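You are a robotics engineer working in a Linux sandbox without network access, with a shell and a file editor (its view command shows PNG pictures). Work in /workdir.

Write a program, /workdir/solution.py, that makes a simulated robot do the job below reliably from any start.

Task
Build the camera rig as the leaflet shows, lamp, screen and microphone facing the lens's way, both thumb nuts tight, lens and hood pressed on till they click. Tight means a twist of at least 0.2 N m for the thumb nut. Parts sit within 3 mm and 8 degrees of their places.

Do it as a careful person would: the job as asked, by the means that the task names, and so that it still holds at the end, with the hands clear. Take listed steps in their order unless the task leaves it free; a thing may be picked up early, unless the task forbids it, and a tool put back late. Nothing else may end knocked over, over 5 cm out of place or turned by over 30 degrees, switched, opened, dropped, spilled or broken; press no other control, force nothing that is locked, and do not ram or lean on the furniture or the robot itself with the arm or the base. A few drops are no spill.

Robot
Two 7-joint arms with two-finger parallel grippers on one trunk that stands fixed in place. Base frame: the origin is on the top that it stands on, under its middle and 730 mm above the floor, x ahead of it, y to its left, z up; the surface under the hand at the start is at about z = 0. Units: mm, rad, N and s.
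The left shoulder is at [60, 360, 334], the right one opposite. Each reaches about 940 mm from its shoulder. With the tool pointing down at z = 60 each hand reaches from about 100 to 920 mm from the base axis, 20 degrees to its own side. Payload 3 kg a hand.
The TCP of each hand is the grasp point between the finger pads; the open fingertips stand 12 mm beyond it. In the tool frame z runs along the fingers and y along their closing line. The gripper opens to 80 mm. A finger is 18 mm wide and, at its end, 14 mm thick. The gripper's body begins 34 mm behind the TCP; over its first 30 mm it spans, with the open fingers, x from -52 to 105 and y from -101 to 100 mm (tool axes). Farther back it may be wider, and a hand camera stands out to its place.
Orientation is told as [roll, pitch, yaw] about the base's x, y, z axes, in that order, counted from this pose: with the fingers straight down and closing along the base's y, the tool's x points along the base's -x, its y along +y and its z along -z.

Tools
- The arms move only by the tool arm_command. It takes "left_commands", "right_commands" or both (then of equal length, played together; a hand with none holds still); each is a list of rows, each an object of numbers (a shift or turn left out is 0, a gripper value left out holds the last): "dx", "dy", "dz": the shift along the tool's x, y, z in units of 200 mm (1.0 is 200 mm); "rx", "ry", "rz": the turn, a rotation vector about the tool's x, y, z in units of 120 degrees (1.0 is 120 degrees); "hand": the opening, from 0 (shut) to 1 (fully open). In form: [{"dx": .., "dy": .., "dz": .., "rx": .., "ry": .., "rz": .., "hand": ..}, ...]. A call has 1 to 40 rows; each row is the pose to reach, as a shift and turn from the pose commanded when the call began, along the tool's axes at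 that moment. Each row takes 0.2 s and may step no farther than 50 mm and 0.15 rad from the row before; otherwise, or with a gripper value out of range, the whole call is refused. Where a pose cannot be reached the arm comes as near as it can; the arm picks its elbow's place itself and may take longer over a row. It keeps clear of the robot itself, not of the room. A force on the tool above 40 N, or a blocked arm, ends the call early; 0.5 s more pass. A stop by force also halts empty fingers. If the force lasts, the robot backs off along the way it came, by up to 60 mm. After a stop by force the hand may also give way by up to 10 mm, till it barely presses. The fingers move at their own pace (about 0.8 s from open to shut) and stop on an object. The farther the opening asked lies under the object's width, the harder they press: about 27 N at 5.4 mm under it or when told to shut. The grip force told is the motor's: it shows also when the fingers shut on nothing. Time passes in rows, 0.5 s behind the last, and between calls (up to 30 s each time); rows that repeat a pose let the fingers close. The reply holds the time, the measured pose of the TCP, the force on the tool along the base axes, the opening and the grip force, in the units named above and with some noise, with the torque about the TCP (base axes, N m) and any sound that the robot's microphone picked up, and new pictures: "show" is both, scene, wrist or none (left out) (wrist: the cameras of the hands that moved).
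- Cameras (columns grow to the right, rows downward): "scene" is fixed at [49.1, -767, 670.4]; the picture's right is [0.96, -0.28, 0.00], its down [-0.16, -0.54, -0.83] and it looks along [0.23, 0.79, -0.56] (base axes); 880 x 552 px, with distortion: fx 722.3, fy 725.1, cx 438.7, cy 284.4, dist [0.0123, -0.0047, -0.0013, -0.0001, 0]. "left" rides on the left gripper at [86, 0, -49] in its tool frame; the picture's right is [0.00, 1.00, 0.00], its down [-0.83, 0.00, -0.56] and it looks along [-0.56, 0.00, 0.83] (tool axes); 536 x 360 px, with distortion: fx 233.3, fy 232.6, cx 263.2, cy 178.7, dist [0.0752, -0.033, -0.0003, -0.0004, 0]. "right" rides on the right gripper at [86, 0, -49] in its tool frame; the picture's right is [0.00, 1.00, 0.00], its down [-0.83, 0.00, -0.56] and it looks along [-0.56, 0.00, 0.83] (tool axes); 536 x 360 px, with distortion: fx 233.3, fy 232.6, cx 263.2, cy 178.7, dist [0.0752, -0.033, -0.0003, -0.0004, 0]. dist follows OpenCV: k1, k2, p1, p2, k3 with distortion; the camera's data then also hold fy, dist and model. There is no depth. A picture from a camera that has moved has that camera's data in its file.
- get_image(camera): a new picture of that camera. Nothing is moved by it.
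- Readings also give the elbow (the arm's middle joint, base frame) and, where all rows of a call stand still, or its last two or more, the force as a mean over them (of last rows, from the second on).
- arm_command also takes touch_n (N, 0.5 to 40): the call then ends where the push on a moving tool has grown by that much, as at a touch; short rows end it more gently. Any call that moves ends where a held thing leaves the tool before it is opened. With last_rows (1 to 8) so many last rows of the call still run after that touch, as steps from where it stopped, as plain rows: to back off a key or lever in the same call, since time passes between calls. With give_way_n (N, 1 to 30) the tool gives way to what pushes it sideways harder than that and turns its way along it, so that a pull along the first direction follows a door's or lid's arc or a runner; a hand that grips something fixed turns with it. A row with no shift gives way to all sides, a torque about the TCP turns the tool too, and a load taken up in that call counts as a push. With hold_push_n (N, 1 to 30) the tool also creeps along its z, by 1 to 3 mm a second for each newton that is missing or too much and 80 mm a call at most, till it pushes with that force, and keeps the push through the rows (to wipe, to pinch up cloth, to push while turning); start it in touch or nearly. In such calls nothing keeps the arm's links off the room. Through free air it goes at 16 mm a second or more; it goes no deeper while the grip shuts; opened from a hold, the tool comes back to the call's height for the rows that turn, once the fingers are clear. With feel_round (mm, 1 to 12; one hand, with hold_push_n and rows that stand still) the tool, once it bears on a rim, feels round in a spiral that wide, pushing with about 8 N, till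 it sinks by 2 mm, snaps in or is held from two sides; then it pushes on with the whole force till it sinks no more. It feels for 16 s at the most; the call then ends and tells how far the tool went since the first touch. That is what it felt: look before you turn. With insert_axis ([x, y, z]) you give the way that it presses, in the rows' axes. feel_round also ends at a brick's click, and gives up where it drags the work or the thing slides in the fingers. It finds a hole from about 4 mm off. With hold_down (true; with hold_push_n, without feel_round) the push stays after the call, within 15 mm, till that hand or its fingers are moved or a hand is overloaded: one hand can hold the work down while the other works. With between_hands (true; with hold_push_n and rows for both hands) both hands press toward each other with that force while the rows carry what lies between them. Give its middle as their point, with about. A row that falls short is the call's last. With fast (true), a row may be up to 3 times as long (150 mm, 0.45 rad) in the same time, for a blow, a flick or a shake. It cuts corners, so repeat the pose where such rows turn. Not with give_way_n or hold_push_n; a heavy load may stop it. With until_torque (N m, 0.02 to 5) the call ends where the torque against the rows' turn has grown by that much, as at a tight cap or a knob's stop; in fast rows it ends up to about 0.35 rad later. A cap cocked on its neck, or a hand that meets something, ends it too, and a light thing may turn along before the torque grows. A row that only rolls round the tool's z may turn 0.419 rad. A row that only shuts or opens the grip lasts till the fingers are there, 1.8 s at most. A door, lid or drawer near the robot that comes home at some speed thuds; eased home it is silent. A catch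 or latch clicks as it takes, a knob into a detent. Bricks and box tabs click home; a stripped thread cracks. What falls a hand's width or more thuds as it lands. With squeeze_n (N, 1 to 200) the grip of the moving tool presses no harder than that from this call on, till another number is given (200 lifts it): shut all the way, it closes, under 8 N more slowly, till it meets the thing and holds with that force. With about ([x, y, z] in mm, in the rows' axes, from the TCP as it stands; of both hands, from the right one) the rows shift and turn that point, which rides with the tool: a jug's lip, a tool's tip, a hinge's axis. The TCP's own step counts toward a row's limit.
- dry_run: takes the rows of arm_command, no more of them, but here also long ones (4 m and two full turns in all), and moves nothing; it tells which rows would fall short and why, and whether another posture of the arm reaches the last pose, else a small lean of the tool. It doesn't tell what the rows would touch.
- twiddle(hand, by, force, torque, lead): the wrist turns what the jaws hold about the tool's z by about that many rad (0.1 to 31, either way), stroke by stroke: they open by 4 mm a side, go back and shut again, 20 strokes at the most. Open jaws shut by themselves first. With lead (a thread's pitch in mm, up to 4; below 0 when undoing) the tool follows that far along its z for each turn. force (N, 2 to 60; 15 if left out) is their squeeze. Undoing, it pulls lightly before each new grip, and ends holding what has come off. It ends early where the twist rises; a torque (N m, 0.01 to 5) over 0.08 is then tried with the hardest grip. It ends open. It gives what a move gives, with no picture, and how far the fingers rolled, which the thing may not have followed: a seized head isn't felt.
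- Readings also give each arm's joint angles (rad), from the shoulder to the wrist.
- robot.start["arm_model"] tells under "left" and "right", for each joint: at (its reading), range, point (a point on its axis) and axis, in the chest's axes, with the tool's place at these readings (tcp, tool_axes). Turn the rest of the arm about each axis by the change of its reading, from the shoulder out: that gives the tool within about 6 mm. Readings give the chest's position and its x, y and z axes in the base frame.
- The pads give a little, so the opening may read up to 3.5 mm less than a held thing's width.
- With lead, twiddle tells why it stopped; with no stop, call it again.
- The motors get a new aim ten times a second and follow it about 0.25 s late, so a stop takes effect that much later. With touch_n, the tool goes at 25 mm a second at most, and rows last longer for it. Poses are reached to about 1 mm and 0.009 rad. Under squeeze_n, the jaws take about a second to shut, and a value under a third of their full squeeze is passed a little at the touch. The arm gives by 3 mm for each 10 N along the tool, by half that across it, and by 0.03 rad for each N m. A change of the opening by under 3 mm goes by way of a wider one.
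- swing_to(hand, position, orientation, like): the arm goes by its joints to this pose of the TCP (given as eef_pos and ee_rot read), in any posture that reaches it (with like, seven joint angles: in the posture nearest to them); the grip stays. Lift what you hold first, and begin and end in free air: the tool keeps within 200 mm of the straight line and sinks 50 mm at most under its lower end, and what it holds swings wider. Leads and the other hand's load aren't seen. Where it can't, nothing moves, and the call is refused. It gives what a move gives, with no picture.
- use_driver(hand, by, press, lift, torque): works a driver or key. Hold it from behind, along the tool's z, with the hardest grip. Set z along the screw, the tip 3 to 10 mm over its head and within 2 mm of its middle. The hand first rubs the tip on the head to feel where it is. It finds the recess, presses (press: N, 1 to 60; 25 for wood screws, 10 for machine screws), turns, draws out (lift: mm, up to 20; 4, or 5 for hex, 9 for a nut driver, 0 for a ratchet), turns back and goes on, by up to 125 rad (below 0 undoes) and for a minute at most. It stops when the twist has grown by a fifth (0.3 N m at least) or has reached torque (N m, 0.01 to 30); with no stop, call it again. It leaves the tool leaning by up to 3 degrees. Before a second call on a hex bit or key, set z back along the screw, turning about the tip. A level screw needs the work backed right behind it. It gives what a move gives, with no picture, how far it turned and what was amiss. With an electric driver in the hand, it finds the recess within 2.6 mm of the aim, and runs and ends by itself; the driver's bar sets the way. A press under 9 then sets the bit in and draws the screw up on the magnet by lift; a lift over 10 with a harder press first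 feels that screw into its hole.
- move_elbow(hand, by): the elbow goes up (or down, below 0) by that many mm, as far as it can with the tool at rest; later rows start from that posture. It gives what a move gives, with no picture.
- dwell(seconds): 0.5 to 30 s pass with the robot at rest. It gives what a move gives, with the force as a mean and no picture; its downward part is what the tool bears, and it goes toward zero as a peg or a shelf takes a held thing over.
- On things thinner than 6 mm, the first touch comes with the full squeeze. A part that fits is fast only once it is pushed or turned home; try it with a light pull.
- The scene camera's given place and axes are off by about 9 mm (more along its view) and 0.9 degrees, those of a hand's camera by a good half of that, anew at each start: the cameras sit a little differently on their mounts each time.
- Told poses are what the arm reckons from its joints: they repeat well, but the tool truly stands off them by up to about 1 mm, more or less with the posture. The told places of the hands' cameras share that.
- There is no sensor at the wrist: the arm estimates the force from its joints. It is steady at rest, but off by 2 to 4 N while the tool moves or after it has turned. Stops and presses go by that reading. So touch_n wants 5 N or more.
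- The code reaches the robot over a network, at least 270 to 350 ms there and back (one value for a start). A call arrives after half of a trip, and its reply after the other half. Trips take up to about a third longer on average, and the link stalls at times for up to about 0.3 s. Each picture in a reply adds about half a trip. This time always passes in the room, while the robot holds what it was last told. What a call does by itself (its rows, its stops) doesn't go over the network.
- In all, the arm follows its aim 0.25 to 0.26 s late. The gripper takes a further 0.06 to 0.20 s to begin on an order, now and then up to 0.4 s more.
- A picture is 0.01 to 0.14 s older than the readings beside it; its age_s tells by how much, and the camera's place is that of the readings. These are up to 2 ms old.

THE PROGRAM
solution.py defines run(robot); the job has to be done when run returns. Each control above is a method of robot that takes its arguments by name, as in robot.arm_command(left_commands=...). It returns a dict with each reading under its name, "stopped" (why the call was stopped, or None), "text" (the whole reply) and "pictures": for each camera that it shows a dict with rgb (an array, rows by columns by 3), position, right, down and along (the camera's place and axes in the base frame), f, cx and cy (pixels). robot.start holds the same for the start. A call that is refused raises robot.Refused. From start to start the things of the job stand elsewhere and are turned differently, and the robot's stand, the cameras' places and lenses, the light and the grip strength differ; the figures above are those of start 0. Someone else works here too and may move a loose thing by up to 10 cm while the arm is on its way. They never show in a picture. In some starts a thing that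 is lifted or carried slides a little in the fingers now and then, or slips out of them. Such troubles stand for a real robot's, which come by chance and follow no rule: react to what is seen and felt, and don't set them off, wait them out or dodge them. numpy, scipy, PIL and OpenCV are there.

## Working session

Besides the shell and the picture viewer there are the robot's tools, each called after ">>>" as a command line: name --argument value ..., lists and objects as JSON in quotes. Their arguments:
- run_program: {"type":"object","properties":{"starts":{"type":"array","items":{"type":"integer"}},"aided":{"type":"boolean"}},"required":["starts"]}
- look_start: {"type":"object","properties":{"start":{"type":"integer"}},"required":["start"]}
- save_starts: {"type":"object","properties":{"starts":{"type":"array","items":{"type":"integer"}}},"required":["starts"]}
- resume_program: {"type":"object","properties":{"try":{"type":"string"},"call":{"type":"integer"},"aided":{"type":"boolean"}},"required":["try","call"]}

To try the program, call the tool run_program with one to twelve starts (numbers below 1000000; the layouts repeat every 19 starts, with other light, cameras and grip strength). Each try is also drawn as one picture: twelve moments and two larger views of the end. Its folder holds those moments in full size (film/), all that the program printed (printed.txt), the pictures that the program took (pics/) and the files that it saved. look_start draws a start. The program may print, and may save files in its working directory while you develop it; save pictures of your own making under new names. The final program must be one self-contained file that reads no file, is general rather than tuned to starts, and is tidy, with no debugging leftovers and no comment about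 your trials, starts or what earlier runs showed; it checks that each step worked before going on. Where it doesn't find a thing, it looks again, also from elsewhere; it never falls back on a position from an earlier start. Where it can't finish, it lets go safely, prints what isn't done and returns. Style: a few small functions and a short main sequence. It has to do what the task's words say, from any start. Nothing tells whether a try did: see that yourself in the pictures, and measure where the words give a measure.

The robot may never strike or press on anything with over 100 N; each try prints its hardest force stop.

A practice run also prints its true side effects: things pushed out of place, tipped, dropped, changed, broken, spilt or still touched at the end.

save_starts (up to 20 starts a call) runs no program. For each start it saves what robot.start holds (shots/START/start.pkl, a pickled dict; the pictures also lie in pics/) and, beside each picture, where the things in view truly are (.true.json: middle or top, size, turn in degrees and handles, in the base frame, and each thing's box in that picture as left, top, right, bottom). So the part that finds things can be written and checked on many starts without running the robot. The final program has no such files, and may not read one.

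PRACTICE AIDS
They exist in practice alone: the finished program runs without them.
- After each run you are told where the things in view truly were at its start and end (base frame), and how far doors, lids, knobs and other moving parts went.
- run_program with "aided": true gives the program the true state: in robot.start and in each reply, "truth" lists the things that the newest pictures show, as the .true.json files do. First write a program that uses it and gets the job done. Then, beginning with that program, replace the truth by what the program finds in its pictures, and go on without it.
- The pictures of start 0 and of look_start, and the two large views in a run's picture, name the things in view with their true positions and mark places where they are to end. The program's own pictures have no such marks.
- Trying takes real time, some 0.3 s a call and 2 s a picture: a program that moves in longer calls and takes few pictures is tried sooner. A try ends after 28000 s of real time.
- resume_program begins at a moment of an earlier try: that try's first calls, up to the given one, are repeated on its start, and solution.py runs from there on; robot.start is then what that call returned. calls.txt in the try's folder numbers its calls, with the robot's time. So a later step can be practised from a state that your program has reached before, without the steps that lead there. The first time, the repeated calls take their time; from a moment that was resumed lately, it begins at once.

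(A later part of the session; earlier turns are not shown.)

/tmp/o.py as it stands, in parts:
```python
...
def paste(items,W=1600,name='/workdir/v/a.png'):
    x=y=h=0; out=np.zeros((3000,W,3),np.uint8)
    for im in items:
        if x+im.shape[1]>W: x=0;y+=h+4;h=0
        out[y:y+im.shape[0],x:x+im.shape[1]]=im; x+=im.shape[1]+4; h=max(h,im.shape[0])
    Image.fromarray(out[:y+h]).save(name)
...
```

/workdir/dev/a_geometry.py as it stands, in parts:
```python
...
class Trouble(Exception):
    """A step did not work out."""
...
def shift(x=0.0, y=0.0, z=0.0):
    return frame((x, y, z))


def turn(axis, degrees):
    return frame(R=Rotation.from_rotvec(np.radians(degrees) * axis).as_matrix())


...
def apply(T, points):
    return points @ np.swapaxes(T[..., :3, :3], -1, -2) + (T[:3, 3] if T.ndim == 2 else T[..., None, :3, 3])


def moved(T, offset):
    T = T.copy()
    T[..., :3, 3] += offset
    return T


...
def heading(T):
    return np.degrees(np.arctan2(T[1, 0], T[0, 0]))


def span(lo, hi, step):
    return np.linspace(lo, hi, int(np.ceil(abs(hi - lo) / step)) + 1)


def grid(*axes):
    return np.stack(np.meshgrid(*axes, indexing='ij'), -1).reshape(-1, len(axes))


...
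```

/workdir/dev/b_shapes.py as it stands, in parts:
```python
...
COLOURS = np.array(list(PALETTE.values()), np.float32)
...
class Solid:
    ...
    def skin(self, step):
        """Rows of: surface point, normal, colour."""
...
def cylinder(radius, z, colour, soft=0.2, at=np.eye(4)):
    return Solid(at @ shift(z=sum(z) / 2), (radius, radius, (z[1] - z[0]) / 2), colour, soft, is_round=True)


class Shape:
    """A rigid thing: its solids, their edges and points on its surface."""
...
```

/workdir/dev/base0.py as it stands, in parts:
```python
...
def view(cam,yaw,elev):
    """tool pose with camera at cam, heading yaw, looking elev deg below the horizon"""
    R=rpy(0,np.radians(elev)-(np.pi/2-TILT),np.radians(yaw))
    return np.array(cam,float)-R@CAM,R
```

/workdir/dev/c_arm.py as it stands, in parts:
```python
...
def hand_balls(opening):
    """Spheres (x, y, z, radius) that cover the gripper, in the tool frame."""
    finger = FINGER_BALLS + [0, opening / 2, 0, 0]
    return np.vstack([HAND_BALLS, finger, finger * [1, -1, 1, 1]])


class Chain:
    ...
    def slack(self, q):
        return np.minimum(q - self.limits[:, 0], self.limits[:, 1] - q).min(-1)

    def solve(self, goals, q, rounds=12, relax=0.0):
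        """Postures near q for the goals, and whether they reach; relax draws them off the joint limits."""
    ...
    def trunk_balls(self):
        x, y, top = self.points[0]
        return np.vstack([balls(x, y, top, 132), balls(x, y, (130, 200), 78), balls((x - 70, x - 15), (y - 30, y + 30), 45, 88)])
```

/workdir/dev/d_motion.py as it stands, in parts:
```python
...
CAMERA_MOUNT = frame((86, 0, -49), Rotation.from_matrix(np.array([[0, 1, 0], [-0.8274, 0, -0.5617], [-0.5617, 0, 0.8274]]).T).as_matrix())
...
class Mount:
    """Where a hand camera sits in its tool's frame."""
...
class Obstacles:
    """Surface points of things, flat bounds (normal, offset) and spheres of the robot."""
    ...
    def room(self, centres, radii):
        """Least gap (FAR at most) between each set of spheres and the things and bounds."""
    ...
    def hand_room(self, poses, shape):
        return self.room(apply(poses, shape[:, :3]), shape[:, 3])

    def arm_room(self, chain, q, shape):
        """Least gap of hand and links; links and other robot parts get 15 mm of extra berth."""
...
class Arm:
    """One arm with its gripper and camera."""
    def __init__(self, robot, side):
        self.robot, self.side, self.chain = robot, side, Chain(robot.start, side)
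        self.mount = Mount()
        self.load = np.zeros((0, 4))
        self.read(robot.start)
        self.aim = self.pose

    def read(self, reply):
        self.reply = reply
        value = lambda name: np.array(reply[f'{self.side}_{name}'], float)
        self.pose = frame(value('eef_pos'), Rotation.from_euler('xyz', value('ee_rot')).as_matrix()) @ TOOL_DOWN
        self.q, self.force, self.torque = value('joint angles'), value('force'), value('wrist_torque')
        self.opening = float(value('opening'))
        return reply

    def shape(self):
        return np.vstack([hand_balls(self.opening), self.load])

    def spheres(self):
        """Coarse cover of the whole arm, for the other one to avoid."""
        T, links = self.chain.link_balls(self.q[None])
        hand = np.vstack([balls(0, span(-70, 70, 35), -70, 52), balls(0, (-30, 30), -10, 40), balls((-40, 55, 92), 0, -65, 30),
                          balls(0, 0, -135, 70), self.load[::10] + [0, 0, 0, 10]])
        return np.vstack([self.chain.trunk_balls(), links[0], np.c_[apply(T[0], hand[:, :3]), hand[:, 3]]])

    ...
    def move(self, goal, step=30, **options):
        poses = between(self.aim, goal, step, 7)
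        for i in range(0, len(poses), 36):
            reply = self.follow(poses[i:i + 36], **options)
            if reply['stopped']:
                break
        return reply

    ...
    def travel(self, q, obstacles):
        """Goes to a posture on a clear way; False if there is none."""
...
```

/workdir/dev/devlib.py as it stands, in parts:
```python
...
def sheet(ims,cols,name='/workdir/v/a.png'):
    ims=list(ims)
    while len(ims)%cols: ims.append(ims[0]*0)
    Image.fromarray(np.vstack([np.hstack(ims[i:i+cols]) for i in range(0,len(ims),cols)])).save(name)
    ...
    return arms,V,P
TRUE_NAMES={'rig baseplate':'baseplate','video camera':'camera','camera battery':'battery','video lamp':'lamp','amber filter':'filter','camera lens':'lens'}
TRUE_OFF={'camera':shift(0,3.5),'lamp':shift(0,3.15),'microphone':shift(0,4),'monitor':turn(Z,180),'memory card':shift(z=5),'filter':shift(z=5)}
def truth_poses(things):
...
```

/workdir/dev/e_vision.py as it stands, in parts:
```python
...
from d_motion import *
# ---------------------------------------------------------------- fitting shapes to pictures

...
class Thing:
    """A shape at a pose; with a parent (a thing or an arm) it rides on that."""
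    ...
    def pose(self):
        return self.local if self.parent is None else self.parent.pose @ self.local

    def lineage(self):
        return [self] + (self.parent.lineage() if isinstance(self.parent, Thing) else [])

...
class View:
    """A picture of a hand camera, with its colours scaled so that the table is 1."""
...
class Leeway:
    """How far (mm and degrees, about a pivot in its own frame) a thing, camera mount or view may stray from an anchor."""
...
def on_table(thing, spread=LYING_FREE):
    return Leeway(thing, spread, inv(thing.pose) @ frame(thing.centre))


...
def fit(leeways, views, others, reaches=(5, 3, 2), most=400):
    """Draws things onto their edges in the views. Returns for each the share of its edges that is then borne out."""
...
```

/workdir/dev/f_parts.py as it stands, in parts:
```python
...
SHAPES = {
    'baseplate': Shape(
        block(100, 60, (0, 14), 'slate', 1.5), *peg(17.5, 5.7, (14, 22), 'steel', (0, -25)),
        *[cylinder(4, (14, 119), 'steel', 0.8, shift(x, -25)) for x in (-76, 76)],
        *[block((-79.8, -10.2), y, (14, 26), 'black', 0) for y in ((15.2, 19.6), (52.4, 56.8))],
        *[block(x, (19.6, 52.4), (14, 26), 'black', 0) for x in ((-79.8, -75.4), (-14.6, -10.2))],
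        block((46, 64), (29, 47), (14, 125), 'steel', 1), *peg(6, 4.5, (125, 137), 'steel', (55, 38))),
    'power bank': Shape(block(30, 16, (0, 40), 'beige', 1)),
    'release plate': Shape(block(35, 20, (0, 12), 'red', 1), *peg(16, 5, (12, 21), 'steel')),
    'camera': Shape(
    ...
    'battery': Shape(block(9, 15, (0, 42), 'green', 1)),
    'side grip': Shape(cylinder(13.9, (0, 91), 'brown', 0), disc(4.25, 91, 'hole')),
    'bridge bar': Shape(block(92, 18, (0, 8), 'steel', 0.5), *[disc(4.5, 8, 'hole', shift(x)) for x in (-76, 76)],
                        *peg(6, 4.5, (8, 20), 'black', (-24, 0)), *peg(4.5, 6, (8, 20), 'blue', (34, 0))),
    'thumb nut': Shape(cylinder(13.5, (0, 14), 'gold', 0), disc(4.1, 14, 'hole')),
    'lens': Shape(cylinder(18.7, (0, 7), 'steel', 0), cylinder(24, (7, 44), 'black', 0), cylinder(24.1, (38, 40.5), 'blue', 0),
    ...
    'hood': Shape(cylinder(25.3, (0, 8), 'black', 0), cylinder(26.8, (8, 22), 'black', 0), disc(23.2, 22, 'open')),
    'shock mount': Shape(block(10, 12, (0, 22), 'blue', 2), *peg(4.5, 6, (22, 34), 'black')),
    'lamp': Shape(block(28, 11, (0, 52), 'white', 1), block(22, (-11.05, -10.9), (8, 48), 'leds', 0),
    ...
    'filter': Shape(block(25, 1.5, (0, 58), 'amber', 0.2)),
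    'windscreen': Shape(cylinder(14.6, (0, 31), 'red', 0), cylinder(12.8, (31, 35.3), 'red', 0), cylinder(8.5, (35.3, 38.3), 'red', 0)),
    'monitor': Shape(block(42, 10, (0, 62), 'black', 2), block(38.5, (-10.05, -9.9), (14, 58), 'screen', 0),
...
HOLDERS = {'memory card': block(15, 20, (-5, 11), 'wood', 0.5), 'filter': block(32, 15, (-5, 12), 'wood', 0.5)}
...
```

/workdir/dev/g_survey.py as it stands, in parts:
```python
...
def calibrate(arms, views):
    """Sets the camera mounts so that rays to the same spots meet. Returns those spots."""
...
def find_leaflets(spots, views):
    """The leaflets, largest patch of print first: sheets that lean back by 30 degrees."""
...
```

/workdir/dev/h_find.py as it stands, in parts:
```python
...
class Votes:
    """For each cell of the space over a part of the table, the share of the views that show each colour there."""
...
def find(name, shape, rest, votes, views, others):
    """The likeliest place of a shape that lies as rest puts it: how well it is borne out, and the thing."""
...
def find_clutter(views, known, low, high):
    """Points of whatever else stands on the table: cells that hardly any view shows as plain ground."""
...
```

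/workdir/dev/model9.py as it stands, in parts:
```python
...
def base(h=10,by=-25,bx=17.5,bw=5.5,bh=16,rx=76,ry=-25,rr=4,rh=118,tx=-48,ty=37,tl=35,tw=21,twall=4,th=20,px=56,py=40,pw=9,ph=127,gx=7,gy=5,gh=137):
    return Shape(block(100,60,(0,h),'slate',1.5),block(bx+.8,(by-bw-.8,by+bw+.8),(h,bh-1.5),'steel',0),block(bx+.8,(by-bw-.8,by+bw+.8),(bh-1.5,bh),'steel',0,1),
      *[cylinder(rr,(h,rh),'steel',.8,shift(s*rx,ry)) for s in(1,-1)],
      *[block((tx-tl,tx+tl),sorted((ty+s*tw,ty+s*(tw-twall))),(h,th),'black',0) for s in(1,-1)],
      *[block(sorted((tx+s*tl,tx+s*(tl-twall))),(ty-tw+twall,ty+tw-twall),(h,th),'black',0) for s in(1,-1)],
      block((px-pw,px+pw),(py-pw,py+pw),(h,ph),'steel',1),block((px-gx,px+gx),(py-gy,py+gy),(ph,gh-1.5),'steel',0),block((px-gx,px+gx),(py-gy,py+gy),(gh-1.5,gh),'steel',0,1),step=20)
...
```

View /workdir/v/b.png

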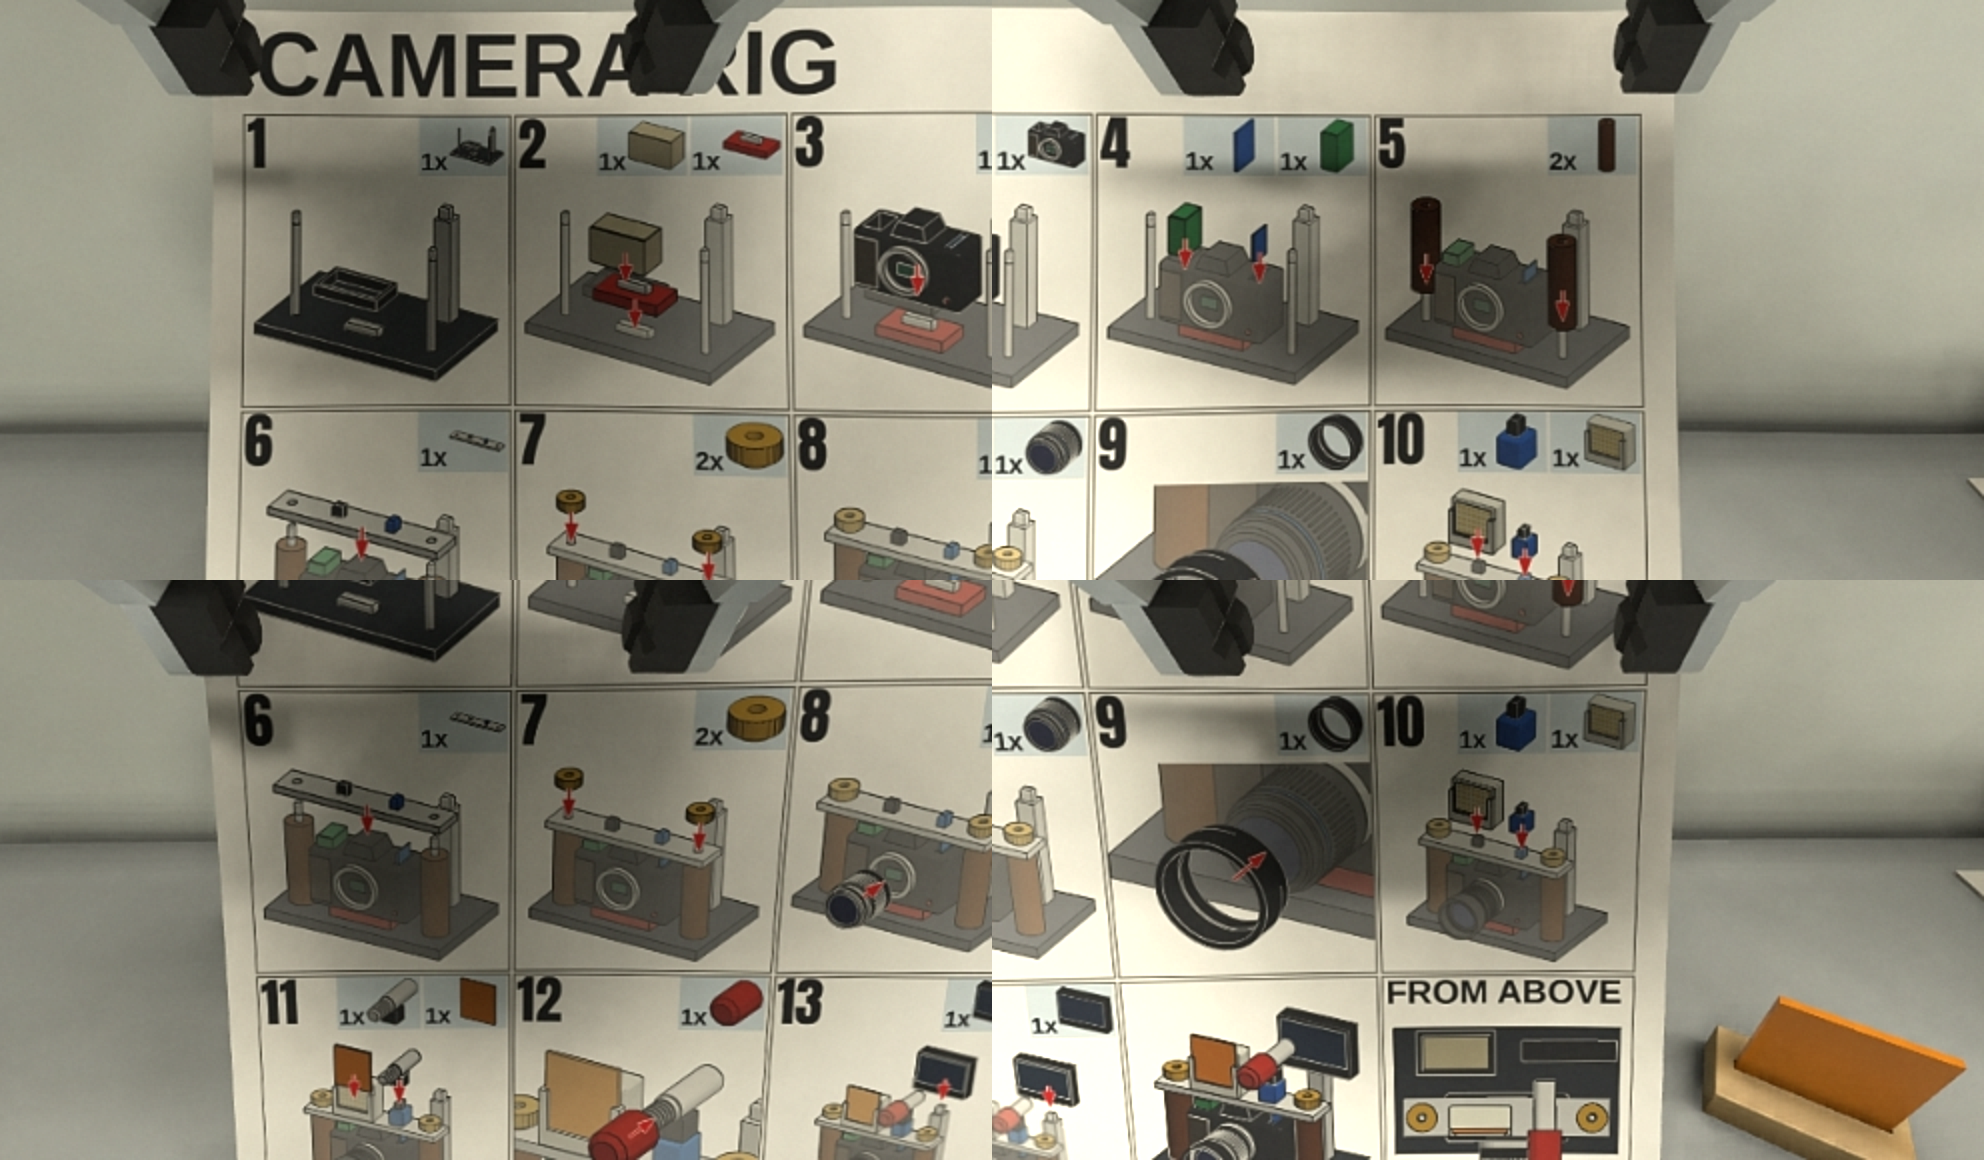

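```bash
cd /workdir/dev; cat > i_bench.py <<'E'
from g_survey import *
from h_find import *
# ---------------------------------------------------------------- the robot and what it knows of its table

MAST = np.vstack([grid((-45, 0, 60), (-45, 0, 45), span(0, 900, 15)), cylinder(54, (0, 60), 'black').skin(6)[:, :3]])
# Camera places for the left arm (the right one mirrors them), each with the bearing and dip of the view.
SURVEY = [((400, 430, 400), 15, 45), ((450, 340, 400), 35, 62), ((410, 380, 400), 0, 85), ((270, 300, 400), 0, 88), ((250, 80, 400), -35, 88),
          ((420, -20, 400), -60, 75), ((430, 200, 385), -45, 50), ((400, 60, 370), 0, 40), ((440, -40, 400), 55, 55), ((430, 130, 400), 85, 80)]
# Parts that are easily told apart come first, so that they hide their pixels from the search for the others.
SEARCH_ORDER = ('baseplate', 'camera', 'release plate', 'filter', 'memory card', 'bridge bar', 'side grip', 'side grip', 'battery', 'power bank',
                'shock mount', 'thumb nut', 'thumb nut', 'windscreen', 'lens', 'monitor', 'hood', 'lamp', 'microphone')
IN_HOLDER = {name: Shape(*SHAPES[name].solids, holder) for name, holder in HOLDERS.items()}
SURE = 0.8


def camera_at(place, bearing, dip):
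    """The tool pose that puts the hand camera at a place, looking along a bearing and down by dip degrees."""
    return shift(*place) @ turn(Z, bearing) @ turn(Y, dip - 55.8) @ TOOL_DOWN @ shift(*-CAMERA_MOUNT[:3, 3])


class Bench:
    """Both arms, the things of known shape, other clutter and the flat bounds of the room."""

    def __init__(self, robot):
        self.robot, self.arms = robot, [Arm(robot, side) for side in ('left', 'right')]
        self.things, self.clutter, self.bounds = [], np.zeros((0, 3)), np.array([[0, 0, 1, 272.0]])
        self.parked = {}

    def other(self, arm):
        return self.arms[arm is self.arms[0]]

    def named(self, name):
        return [thing for thing in self.things if thing.name == name]

    def rig(self):
        return [thing for thing in self.things if thing.lineage()[-1].name == 'baseplate']

    def standing(self, without=()):
        """The things that no hand holds."""
        return [thing for thing in self.things if thing.lineage()[-1].parent is None and thing not in without]

    def obstacles(self, arm, without=(), parked=False):
        other = self.other(arm)
        points = np.vstack([MAST, self.clutter] + [thing.points() for thing in self.standing(without)])
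        return Obstacles(points, self.bounds, self.parked[other] if parked else other.spheres())

    def look(self, arm):
        picture = self.robot.get_image(camera=arm.side)['pictures'][arm.side]
        return View(picture, arm, np.vstack([self.other(arm).spheres(), arm.chain.trunk_balls()]))

    def go(self, arm, poses):
        """Takes the tool to the first of the poses that it can reach on a clear way; False if there is none."""
        obstacles = self.obstacles(arm)
        postures, costs = arm.postures(np.array(poses), obstacles, arm.shape(), 8)
        return any(arm.travel(q, obstacles) for q in postures[np.isfinite(costs)][:4])

    def park(self, arm):
        home = shift(330, arm.outward * 430, 480) @ TOOL_DOWN
        if np.abs(gap(arm.pose, home)).max() > 10 and not self.go(arm, [home]):
            raise Trouble(f'the {arm.side} arm finds no way to its side')
        self.parked[arm] = arm.spheres()


def take_survey(bench, stray=0):
    """Pictures of the whole table from both hands, from places up to stray mm off the usual ones."""
    views = []
    for arm in bench.arms:
        bench.park(bench.other(arm))
        for (x, y, z), bearing, dip in SURVEY:
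            place = np.array([x, arm.outward * y, z]) + stray * RNG.uniform((-1, -1, 0), (0.3, 0.5, 0.5))
            if bench.go(arm, [camera_at(place, arm.outward * bearing, dip)]):
                views.append(bench.look(arm))
    bench.park(bench.arms[1])
    return views


def table_area(bench, margin=0):
    """Low and high corner of the stretch of table in front of the leaflet."""
    x, y = bench.named('leaflet')[0].pose[:2, 3]
    return (40, y - 520 - margin), (x + 190, y + 500)


def find_parts(bench, views):
    """Adds the parts that are not yet known. Returns the names of those that it does not find."""
    votes, missing = Votes(views, bench.things, *table_area(bench)), []
    wanted = [(name, SURE) for k, name in enumerate(SEARCH_ORDER) if SEARCH_ORDER[:k + 1].count(name) > len(bench.named(name))]
    for name, enough in wanted:
        belief, thing = find(name, IN_HOLDER.get(name, SHAPES[name]), shift(z=5 * (name in HOLDERS)), votes, views, bench.things)
        if belief > enough:
            bench.things.append(thing)
        elif enough == SURE:
            wanted.append((name, 0.55))
        else:
            missing.append(name)
    return missing


def map_room(bench, views):
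    """Sharpens the camera mounts on the parts, and notes the walls and the clutter."""
    parts = [thing for thing in bench.things if thing.name in SHAPES]
    fit([on_table(part) for part in parts] + [Leeway(arm.mount, (3, 3, 3, 0.5, 0.5, 0.5)) for arm in bench.arms]
        + [Leeway(view, (0.4, 0.4, 0.4, 0.06, 0.06, 0.06)) for view in views], views, bench.things, (3, 2), 150)
    leaflet = bench.named('leaflet')[0].pose
    back, left = turn(Z, heading(leaflet))[:3, :2].T
    bench.bounds = np.array([[*Z, 0], [*-back, -back @ leaflet[:3, 3] - 195], [*-left, -left @ leaflet[:3, 3] - 680]])
    clutter = find_clutter(views, bench.things, *table_area(bench, 220))
    apart = cKDTree(np.vstack([thing.points()[:, :2] for thing in bench.things])).query(clutter[:, :2])[0]
    bench.clutter = clutter[(apart > 22) & (clutter @ back < back @ leaflet[:3, 3] + 130)]


def explore(bench):
    """Looks the table over till the leaflet and all parts are found."""
    for arm in bench.arms:
        arm.move(moved(arm.pose, Z * max(0, 400 - arm.pose[2, 3])))
    views = []
    for stray in (0, 70, 100):
        views += take_survey(bench, stray)
        if not bench.things:
            bench.things = find_leaflets(calibrate(bench.arms, views), views)
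        missing = find_parts(bench, views) if bench.things else ['leaflet']
        if not missing:
            return map_room(bench, views)
    raise Trouble('not found: ' + ', '.join(missing))
E
python - <<'E'
import re
p='/workdir/dev/d_motion.py'; s=open(p).read()
s=s.replace("""        self.mount = Mount()
""","""        self.mount, self.outward = Mount(), 1 if side == 'left' else -1
""")
open(p,'w').write(s)
E
cat > harness.py <<'E'
"""dev only: logging robot proxy, checkpoints"""
import sys; sys.path.insert(0,'/workdir/dev')
import os
os.environ.setdefault('OMP_NUM_THREADS','1'); os.environ.setdefault('OPENBLAS_NUM_THREADS','1')
import pickle,time,resource,numpy as np,cv2
cv2.setNumThreads(1)
np.set_printoptions(precision=2,suppress=True,linewidth=200)
class Proxy:
    def __init__(s,robot,n=0): s._r=robot; s.n=n; s.start=robot.start; s.Refused=robot.Refused; s.clock=0; s.log=open('calls.log','a',buffering=1)
    def __getstate__(s): return dict(n=s.n)
    def __setstate__(s,d): s.__dict__.update(d)
    def __getattr__(s,k):
        if k.startswith('_'): raise AttributeError(k)
        f=getattr(s._r,k)
        def call(**a):
            s.n+=1
            short={q:(len(v) if q.endswith('commands') else np.round(v,2).tolist() if isinstance(v,(list,float)) else v) for q,v in a.items() if q not in('like','orientation')}
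            try: r=f(**a)
            except Exception as e:
                s.log.write(f'{s.n} {k} {short} REFUSED {e}\n'); raise
            side=a.get('hand') or ('left' if 'left_commands' in a else 'right')
            if 'clock' in r:
                s.clock=r['clock']
                extra={q:v for q,v in r.items() if not q.startswith(('left_','right_','chest')) and q not in('clock','text','pictures','truth','stopped')}
                s.log.write(f"{s.n} t{r['clock']:.0f} {k} {short} -> {np.array(r[side+'_eef_pos'])} F{np.array(r[side+'_force'])} M{np.array(r[side+'_wrist_torque'])} o{r[side+'_opening']} g{r[side+'_gripper_force']} {r['stopped'] or ''} {extra or ''}\n")
                open('texts.log','a').write(f"--- {s.n}\n{r['text']}\n")
            else: s.log.write(f'{s.n} {k} {short}\n')
            return r
        return call
def save(bench,tag=''):
    for a in bench.arms: a.reply={k:v for k,v in a.reply.items() if k!='pictures'}
    pickle.dump(bench,open(f'ck_{bench.robot.n:04d}{tag}.pkl','wb'))
def load(path,robot=None):
    bench=pickle.load(open(path,'rb'))
    if robot is not None:
        bench.robot=Proxy(robot,bench.robot.n)
        for a in bench.arms: a.robot=bench.robot
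    return bench
def mem(): return resource.getrusage(resource.RUSAGE_SELF).ru_maxrss//1024
E
cat > /workdir/solution.py <<'E'
import sys; sys.path.insert(0,'/workdir/dev')
from harness import *
from i_bench import *
import i_bench
def run(robot):
    bench=Bench(Proxy(robot)); t0=time.process_time()
    explore(bench)
    save(bench,'_explored')
    print([(t.pose[:2,3].round().tolist(),round(heading(t.pose))) for t in bench.named('leaflet')],len(bench.clutter),'cpu',round(time.process_time()-t0),'mem',mem(),'calls',bench.robot.n)
E
free -m; nproc
```

```text
               total        used        free      shared  buff/cache   available
Mem:            3984         286        3762          13         120        3698
Swap:              0           0           0
2
```

>>> run_program --starts '[1,0]'

```text
start 1: the program ran to its end; ended at 65 s after 45 calls; force stops 0; side effects: none; picture: runs/010_start1/film.png
truly, at the start (base frame, mm): rig baseplate middle [419.0, -71.0, 69.0], turned -88.0 degrees; release plate middle [268.0, 63.0, 11.0], turned -150.0 degrees; video camera middle [462.0, 154.0, 39.0], turned -101.0 degrees; camera battery middle [187.0, 176.0, 21.0], turned 26.0 degrees; memory card middle [395.0, 271.0, 21.0], turned -85.0 degrees; side grip middle [485.0, -217.0, 45.0], turned -58.0 degrees; side grip middle [546.0, -443.0, 45.0], turned 84.0 degrees; bridge bar middle [180.0, -91.0, 10.0], turned 75.0 degrees; video lamp middle [369.0, -266.0, 26.0], turned 4.0 degrees; amber filter middle [542.0, -349.0, 34.0], turned -102.0 degrees; shock mount middle [420.0, -206.0, 17.0], turned 23.0 degrees; microphone middle [293.0, -105.0, 18.0], turned 106.0 degrees; windscreen middle [178.0, -258.0, 20.0], turned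 -176.0 degrees; monitor middle [530.0, 229.0, 31.0], turned -89.0 degrees; power bank middle [367.0, -357.0, 20.0], turned -31.0 degrees; thumb nut middle [295.0, -233.0, 7.0], turned -78.0 degrees
truly, at the end (base frame, mm): rig baseplate middle [419.0, -71.0, 69.0], turned -88.0 degrees; release plate middle [268.0, 63.0, 11.0], turned -150.0 degrees; video camera middle [462.0, 154.0, 39.0], turned -101.0 degrees; camera battery middle [187.0, 176.0, 21.0], turned 26.0 degrees; memory card middle [395.0, 271.0, 21.0], turned -85.0 degrees; side grip middle [485.0, -217.0, 45.0], turned -58.0 degrees; side grip middle [546.0, -443.0, 45.0], turned 84.0 degrees; bridge bar middle [180.0, -91.0, 10.0], turned 75.0 degrees; video lamp middle [369.0, -266.0, 26.0], turned 4.0 degrees; amber filter middle [542.0, -349.0, 34.0], turned -102.0 degrees; shock mount middle [420.0, -206.0, 17.0], turned 23.0 degrees; microphone middle [293.0, -105.0, 18.0], turned 106.0 degrees; windscreen middle [178.0, -258.0, 20.0], turned -176.0 degrees; monitor middle [530.0, 229.0, 31.0], turned -89.0 degrees; power bank middle [367.0, -357.0, 20.0], turned -31.0 degrees; thumb nut middle [295.0, -233.0, 7.0], turned -78.0 degrees
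[([539.0, -49.0], 0)] 23154 cpu 30 mem 540 calls 45

start 0: the program ran to its end; ended at 69 s after 45 calls; force stops 0; side effects: none; picture: runs/010_start0/film.png
truly, at the start (base frame, mm): rig baseplate middle [448.0, 56.0, 69.0], turned 86.0 degrees; video camera middle [472.0, 238.0, 39.0], turned -103.0 degrees; camera battery middle [527.0, 439.0, 21.0], turned -23.0 degrees; memory card middle [523.0, 380.0, 21.0], turned -58.0 degrees; side grip middle [311.0, -106.0, 45.0], turned -49.0 degrees; side grip middle [402.0, -82.0, 45.0], turned 153.0 degrees; bridge bar middle [193.0, 39.0, 10.0], turned 59.0 degrees; video lamp middle [334.0, 52.0, 26.0], turned 96.0 degrees; amber filter middle [535.0, -247.0, 34.0], turned -119.0 degrees; shock mount middle [287.0, 26.0, 17.0], turned -148.0 degrees; microphone middle [334.0, -289.0, 18.0], turned 35.0 degrees; windscreen middle [168.0, -227.0, 20.0], turned -26.0 degrees; monitor middle [333.0, 233.0, 31.0], turned -75.0 degrees; power bank middle [144.0, -99.0, 20.0], turned 162.0 degrees; thumb nut middle [532.0, -321.0, 7.0], turned -154.0 degrees; thumb nut middle [399.0, -242.0, 7.0], turned -179.0 degrees
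truly, at the end (base frame, mm): rig baseplate middle [448.0, 56.0, 69.0], turned 86.0 degrees; release plate middle [157.0, 181.0, 11.0], turned 171.0 degrees; video camera middle [472.0, 238.0, 39.0], turned -103.0 degrees; camera battery middle [527.0, 439.0, 21.0], turned -23.0 degrees; memory card middle [523.0, 380.0, 21.0], turned -58.0 degrees; side grip middle [311.0, -106.0, 45.0], turned -49.0 degrees; side grip middle [402.0, -82.0, 45.0], turned 153.0 degrees; bridge bar middle [193.0, 39.0, 10.0], turned 59.0 degrees; video lamp middle [334.0, 52.0, 26.0], turned 96.0 degrees; amber filter middle [535.0, -247.0, 34.0], turned -119.0 degrees; shock mount middle [287.0, 26.0, 17.0], turned -148.0 degrees; microphone middle [334.0, -289.0, 18.0], turned 35.0 degrees; windscreen middle [168.0, -227.0, 20.0], turned -26.0 degrees; monitor middle [333.0, 233.0, 31.0], turned -75.0 degrees; power bank middle [144.0, -99.0, 20.0], turned 162.0 degrees; thumb nut middle [532.0, -321.0, 7.0], turned -154.0 degrees
[([539.0, 51.0], 0), ([519.0, -611.0], 1)] 11440 cpu 33 mem 549 calls 45
```

```bash
cd /workdir; cat > dev/top.py <<'E'
from harness import *
from devlib import *
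def top(bench,s=.6,xr=(-60,780),yr=(-850,750)):
    im=np.full((int((xr[1]-xr[0])*s),int((yr[1]-yr[0])*s),3),200,np.uint8); px=lambda p:(int((yr[1]-p[1])*s),int((xr[1]-p[0])*s))
    C=bench.clutter
    for p in C[np.argsort(C[:,2])]: cv2.circle(im,px(p),1,(255,max(0,int(255-p[2]*1.75)),0),-1)
    for t in bench.things:
        for so in t.shape.solids:
            h=cv2.convexHull(np.array([px(p) for p in apply(t.pose,so.hull)])); cv2.fillConvexPoly(im,h,tuple(float(c) for c in COLOURS[so.colour]*160)); cv2.polylines(im,[h],True,(0,0,0))
    for t in bench.things:
        if t.name=='baseplate': cv2.line(im,px(t.pose[:3,3]),px(apply(t.pose,np.array([0,-120,0.]))),(255,0,0),2)
    for y in(360,-360): cv2.circle(im,px((60,y)),int(80*s),(0,0,0))
    return im
if __name__=='__main__':
    sheet([top(load(f)) for f in sys.argv[1:]],2 if len(sys.argv)>2 else 1)
E
cd dev; python top.py ../runs/010_start*/ck*.pkl; python -c "
from PIL import Image
import glob
fs=sorted(glob.glob('/workdir/runs/010_start1/pics/*right.png'))[1:4]+['/workdir/runs/010_start1/pics/000_scene.png']
a=Image.open('/workdir/v/a.png'); W=Image.new('RGB',(a.width,a.height+322)); W.paste(a,(0,0))
for i,f in enumerate(fs): W.paste(Image.open(f).rotate(180*(i<3)).resize((480,322)),(480*i,a.height))
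W.save('/workdir/v/a.png')"
```

```text
(no output)
```

View /workdir/v/a.png

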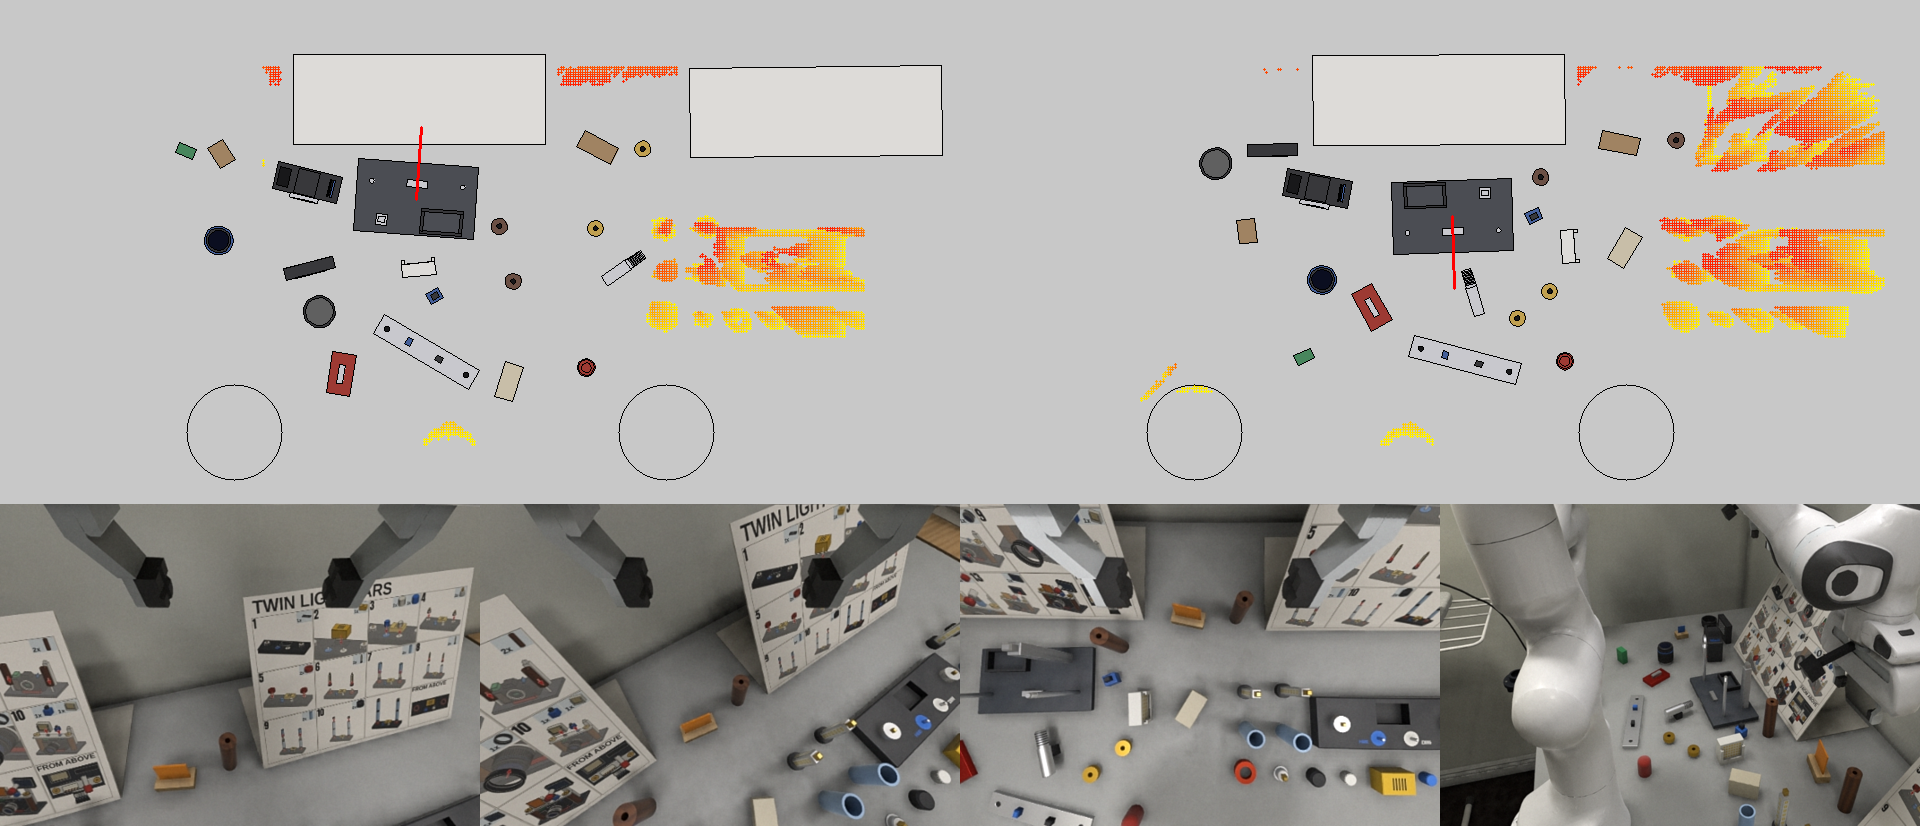

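```bash
cd /workdir/dev; cat > j_plan.py <<'E'
from i_bench import *
# ---------------------------------------------------------------- choosing how to hold a part

TILTS = (0, 15, -15, 30, -30, 45, -45, 60, -60)
SPINS = span(0, 345, 15)
# Pinches: width, bearing of the closing line (0: along y), places of the pads' middle (best first), the level that the tips stay above.
PINCHES = {
    'baseplate': [(18, 0, [(55, 38, 112)], 14), (18, 90, [(55, 38, 112)], 14)],
    'power bank': [(32, 0, [(0, 0, 30), (14, 0, 30), (-14, 0, 30)], 13), (60, 90, [(0, 0, 30)], 13)],
    'release plate': [(40, 0, [(0, 0, 0), (12, 0, 0), (-12, 0, 0), (22, 0, 0), (-22, 0, 0)], 0), (70, 90, [(0, 0, 0)], 0)],
    'camera': [(53, 0, [(0, -3.5, 51)], 0)],
    'memory card': [(2.2, 90, [(0, 0, 31)], 20)],
    'battery': [(18, 90, [(0, 0, 40)], 30), (30, 0, [(0, 0, 40)], 30)],
    'side grip': [(27.8, 0, [(0, 0, 79)], 0)],
    'bridge bar': [(36, 0, [(0, 0, 0), (15, 0, 0), (-15, 0, 0)], -0.5)],
    'thumb nut': [(27, 0, [(0, 0, 0)], 0)],
    'lens': [(48, 0, [(0, 0, 28)], 8)],
    'hood': [(53.6, 0, [(0, 0, 15)], 0)],
    'shock mount': [(24, 0, [(0, 0, 13)], 0), (20, 90, [(0, 0, 13)], 0)],
    'lamp': [(56, 90, [(0, 0, 40)], 0), (22, 0, [(0, 0, 40)], 0)],
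    'microphone': [(19, 90, [(0, 0, 25)], 0)],
    'filter': [(3, 0, [(0, 0, 54)], 44)],
    'windscreen': [(29.2, 0, [(0, 0, 19)], 0)],
    'monitor': [(20, 0, [(0, 0, 48)], 0)],
}
STRETCH = span(0, 200, 8)
ROOMY = 18.0


def symmetries(name):
    return np.array([turn(Z, yaw) for yaw in (SPINS if name in ROUND else (0,) if name in ONE_WAY else (0, 180))])


def holds(name):
    """Ways to hold a part: the tool's poses in the part's frame, the widths and how awkward each is."""
    found = []
    for width, bearing, places, level in PINCHES[name]:
        for (k, (x, y, z)), flip, tilt in itertools.product(enumerate(places), (0, 180)[:1 + (name in ONE_WAY)], TILTS):
            lift = max(0, level + 1.5 + 9 * np.abs(turn(Y, tilt)[0, :3]).sum() - z)
            if name != 'thumb nut' or not tilt:
                pose = shift(x, y, z + lift) @ turn(Z, bearing + flip) @ turn(Y, tilt) @ TOOL_DOWN @ shift(z=-3)
                found.append((pose, width, abs(tilt) / 100 + 0.1 * (tilt < 0) + np.hypot(*np.subtract(places[0], places[k])[:2]) / 50))
    return [np.array(column) for column in zip(*found)]


def cover(shape):
    """Small spheres all over a shape."""
    points = shape.points[np.unique(np.rint(shape.points / 7), axis=0, return_index=True)[1]]
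    return np.c_[points, np.full(len(points), 1.0)]


def carried(spheres, pose):
    return np.c_[apply(pose, spheres[:, :3]), spheres[:, 3]]


def slide(pose, way, lengths):
    return moved(np.tile(pose, (len(lengths), 1, 1)), np.outer(lengths, way))


def clearance(obstacles, poses, opening):
    """Room round the hand at each pose; the fingers may come 2.5 mm closer to things than the body."""
    shape = hand_balls(opening)
    return np.minimum(obstacles.hand_room(poses, shape[:len(HAND_BALLS)]) - 2.5, obstacles.hand_room(poses, shape[len(HAND_BALLS):]))


def way_out(obstacles, pose, way, opening, least, load=np.zeros((0, 4))):
    """Poses along a straight way till hand and load are in the open, and the least room on it; None if it is blocked."""
    poses, room = slide(pose, way, STRETCH), []
    for k in range(0, len(poses), 5):
        room = np.r_[room, clearance(obstacles, poses[k:k + 5], opening)]
        for i in range(k, len(room)):
            if room[i] < 0.2:
                return None
            if STRETCH[i] >= least and room[i] > ROOMY and (not len(load) or obstacles.hand_room(poses[i:i + 1], load)[0] > ROOMY):
                return poses[:i + 1], room[:i + 1].min()
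    return None


class Stop:
    """Where a hand picks up or sets down: its pose, the straight ways out when empty and when laden, and postures at their ends."""

    def __init__(self, part_pose, pose, opening, empty, laden, cost):
        self.part_pose, self.pose, self.opening, self.empty, self.laden, self.cost = part_pose, pose, opening, empty, laden, cost
        self.postures = {}


def stop_at(obstacles, part_pose, hold, opening, load, way, depth):
    """A stop for a hold on the part at a pose, which it leaves along way; None if the hand does not fit."""
    pose = part_pose @ hold
    if clearance(obstacles, pose[None], opening)[0] < 0.2:
        return None
    empty = way_out(obstacles, pose, -pose[:3, 2], opening, 56) or way_out(obstacles, pose, Z, opening, 56)
    laden = empty and way_out(obstacles, pose, way, opening, depth + 30, load)
    return laden and Stop(part_pose, pose, opening, empty[0], laden[0], 1.5 / (1 + min(empty[1], laden[1])))


def reach_stops(arm, obstacles, stops):
    """Notes for each stop the cost of the arm's posture and the postures at the ends of its ways, if the arm can follow both."""
    shape = hand_balls(30)[:len(HAND_BALLS):12]
    q, cost = arm.postures(np.array([stop.pose for stop in stops]), obstacles, shape, -8)
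    ends = []
    for ways in ([stop.empty for stop in stops], [stop.laden for stop in stops]):
        end = q
        for share in (0.5, 1):
            end, ok = arm.chain.solve(np.array([way[int(share * (len(way) - 1))] for way in ways]), end, 6)
            cost[~ok | (arm.chain.slack(end) < 0.08) | (obstacles.arm_room(arm.chain, end, shape) < -8)] = np.inf
        ends.append(end)
    for stop, *found in zip(stops, cost, *ends):
        stop.postures[arm] = found


class Plan:
    def __init__(self, cost, arm, hold, width, pick, place):
        self.cost, self.arm, self.hold, self.width, self.pick, self.place = cost, arm, hold, width, pick, place


def plans(bench, part, goal, way, depth):
    """Ways to carry a part to a goal that it enters against way, best first."""
    options, spheres = list(zip(*holds(part.name))), cover(part.shape)
    obstacles = bench.obstacles(bench.arms[0], [part], parked=True)
    ends = [[], []]
    for hold, width, _ in options:
        load = carried(spheres, inv(hold))
        for stops, pose, wider, out, deep in zip(ends, (part.pose, goal), (16, 7), (Z, way), (12, depth)):
            own = part.shape.depth(apply(hold, HAND_BALLS[:, :3])) - HAND_BALLS[:, 3]
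            found = [stop_at(obstacles, pose @ spin, hold, min(80, width + wider), load, out, deep) for spin in symmetries(part.name) if own.min() > 1]
            stops.append([stop for stop in found if stop])
    useful = [k for k in range(len(options)) if ends[0][k] and ends[1][k]]
    found = []
    for arm in bench.arms if useful else ():
        reach_stops(arm, bench.obstacles(arm, [part], parked=True), [stop for end in ends for k in useful for stop in end[k]])
        price = lambda stop: stop.cost + stop.postures[arm][0]
        for k in useful:
            pick, place = (min(end[k], key=price) for end in ends)
            found.append(Plan(options[k][2] + price(pick) + price(place), arm, *options[k][:2], pick, place))
    return sorted((plan for plan in found if np.isfinite(plan.cost)), key=lambda plan: plan.cost)
E
cat > k_steps.py <<'E'
from j_plan import *
# ---------------------------------------------------------------- the leaflet's steps

# Part, what it goes on, its pose there, and how far it slides on along its own -z.
STEPS = [
    ('power bank', 'baseplate', shift(-45, 36, 14), 12),
    ('release plate', 'baseplate', shift(0, -25, 14), 8),
    ('camera', 'release plate', shift(z=12), 9),
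    ('memory card', 'camera', shift(40, 0, 44.3), 20),
    ('battery', 'camera', shift(-40, 0, 34.3), 30),
    ('side grip', 'baseplate', shift(-76, -25, 14), 105),
    ('side grip', 'baseplate', shift(76, -25, 14), 105),
    ('bridge bar', 'baseplate', shift(0, -25, 105), 14),
    ('thumb nut', 'baseplate', shift(-76, -25, 113), 6),
    ('thumb nut', 'baseplate', shift(76, -25, 113), 6),
    ('lens', 'camera', shift(0, -23, 33.2) @ FORWARD, 7),
    ('hood', 'lens', shift(z=44), 8),
    ('shock mount', 'bridge bar', shift(34, 0, 8), 12),
    ('lamp', 'bridge bar', shift(-24, 0, 8), 12),
    ('microphone', 'shock mount', shift(z=22), 12),
    ('filter', 'lamp', shift(0, -13.3, 4), 36),
    ('windscreen', 'microphone', shift(0, -13, 25.5) @ FORWARD, 30),
    ('monitor', 'baseplate', shift(55, 38, 125), 12),
]
E
cat > simplan.py <<'E'
"""offline: plan all steps on the saved layouts"""
from harness import *
from devlib import *
from k_steps import *
def offline(s):
    b=load('/workdir/runs/010_start1/ck_0045_explored.pkl')
    b.things=[Thing(m,SHAPES.get(m,LEAFLET),T) for m,T in pickle.load(open(f'/tmp/found{s}.pkl','rb'))]
    b.things+=[Thing('holder',Shape(HOLDERS[t.name]),t.pose) for t in b.things if t.name in HOLDERS]
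    L=b.things[0].pose; b.bounds=np.array([[0,0,1,0],[-1,0,0,-L[0,3]-195],[0,-1,0,-L[1,3]-680]]); b.clutter=np.zeros((0,3))
    return b
if __name__=='__main__':
  for s in map(int,sys.argv[1:]):
    b=offline(s); base=b.named('baseplate')[0]; out=[]; t0=time.time()
    for name,host,seat,depth in STEPS:
        H=b.named(host)[0]; goal=H.pose@seat; best=[]
        for part in b.named(name):
            if part.parent is None: best+=[(p.cost,p,part) for p in plans(b,part,goal,goal[:3,2],depth)[:1]]; last=part
        if best:
            c,p,part=min(best,key=lambda x:x[0]); tilt=np.degrees(np.arcsin(-p.hold[2,0]*-1))
            out.append(f'{name[:7]}:{p.arm.side[0]}{tilt:.0f}/{c:.1f}')
        else: part=last; out.append(f'**{name}**')
        part.parent,part.local=H,seat
    print(s,base.pose[:2,3].round(),round(heading(base.pose)),f'{time.time()-t0:.0f}s',' '.join(out),flush=True)
E
python simplan.py 1 & python simplan.py 2; wait
```

```text
2 [410. -50.] -90 22s power b:l-0/1.1 release:l45/2.1 camera:l-0/1.3 memory :l15/1.4 **battery** side gr:r15/0.9 side gr:l15/1.3 bridge :r15/1.7 thumb n:l-0/1.8 **thumb nut** lens:l60/2.2 **hood** shock m:l-0/1.4 lamp:l45/1.7 **microphone** **filter** **windscreen** **monitor**
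1 [419. -71.] -88 22s power b:l-0/1.2 **release plate** camera:l-0/1.2 memory :l30/1.5 battery:r15/1.5 side gr:r-0/0.8 side gr:l-0/1.1 bridge :l15/2.0 thumb n:l-0/1.8 thumb n:l-0/1.9 **lens** **hood** **shock mount** lamp:l-15/1.3 **microphone** **filter** windscr:l45/2.0 monitor:l15/1.2
```

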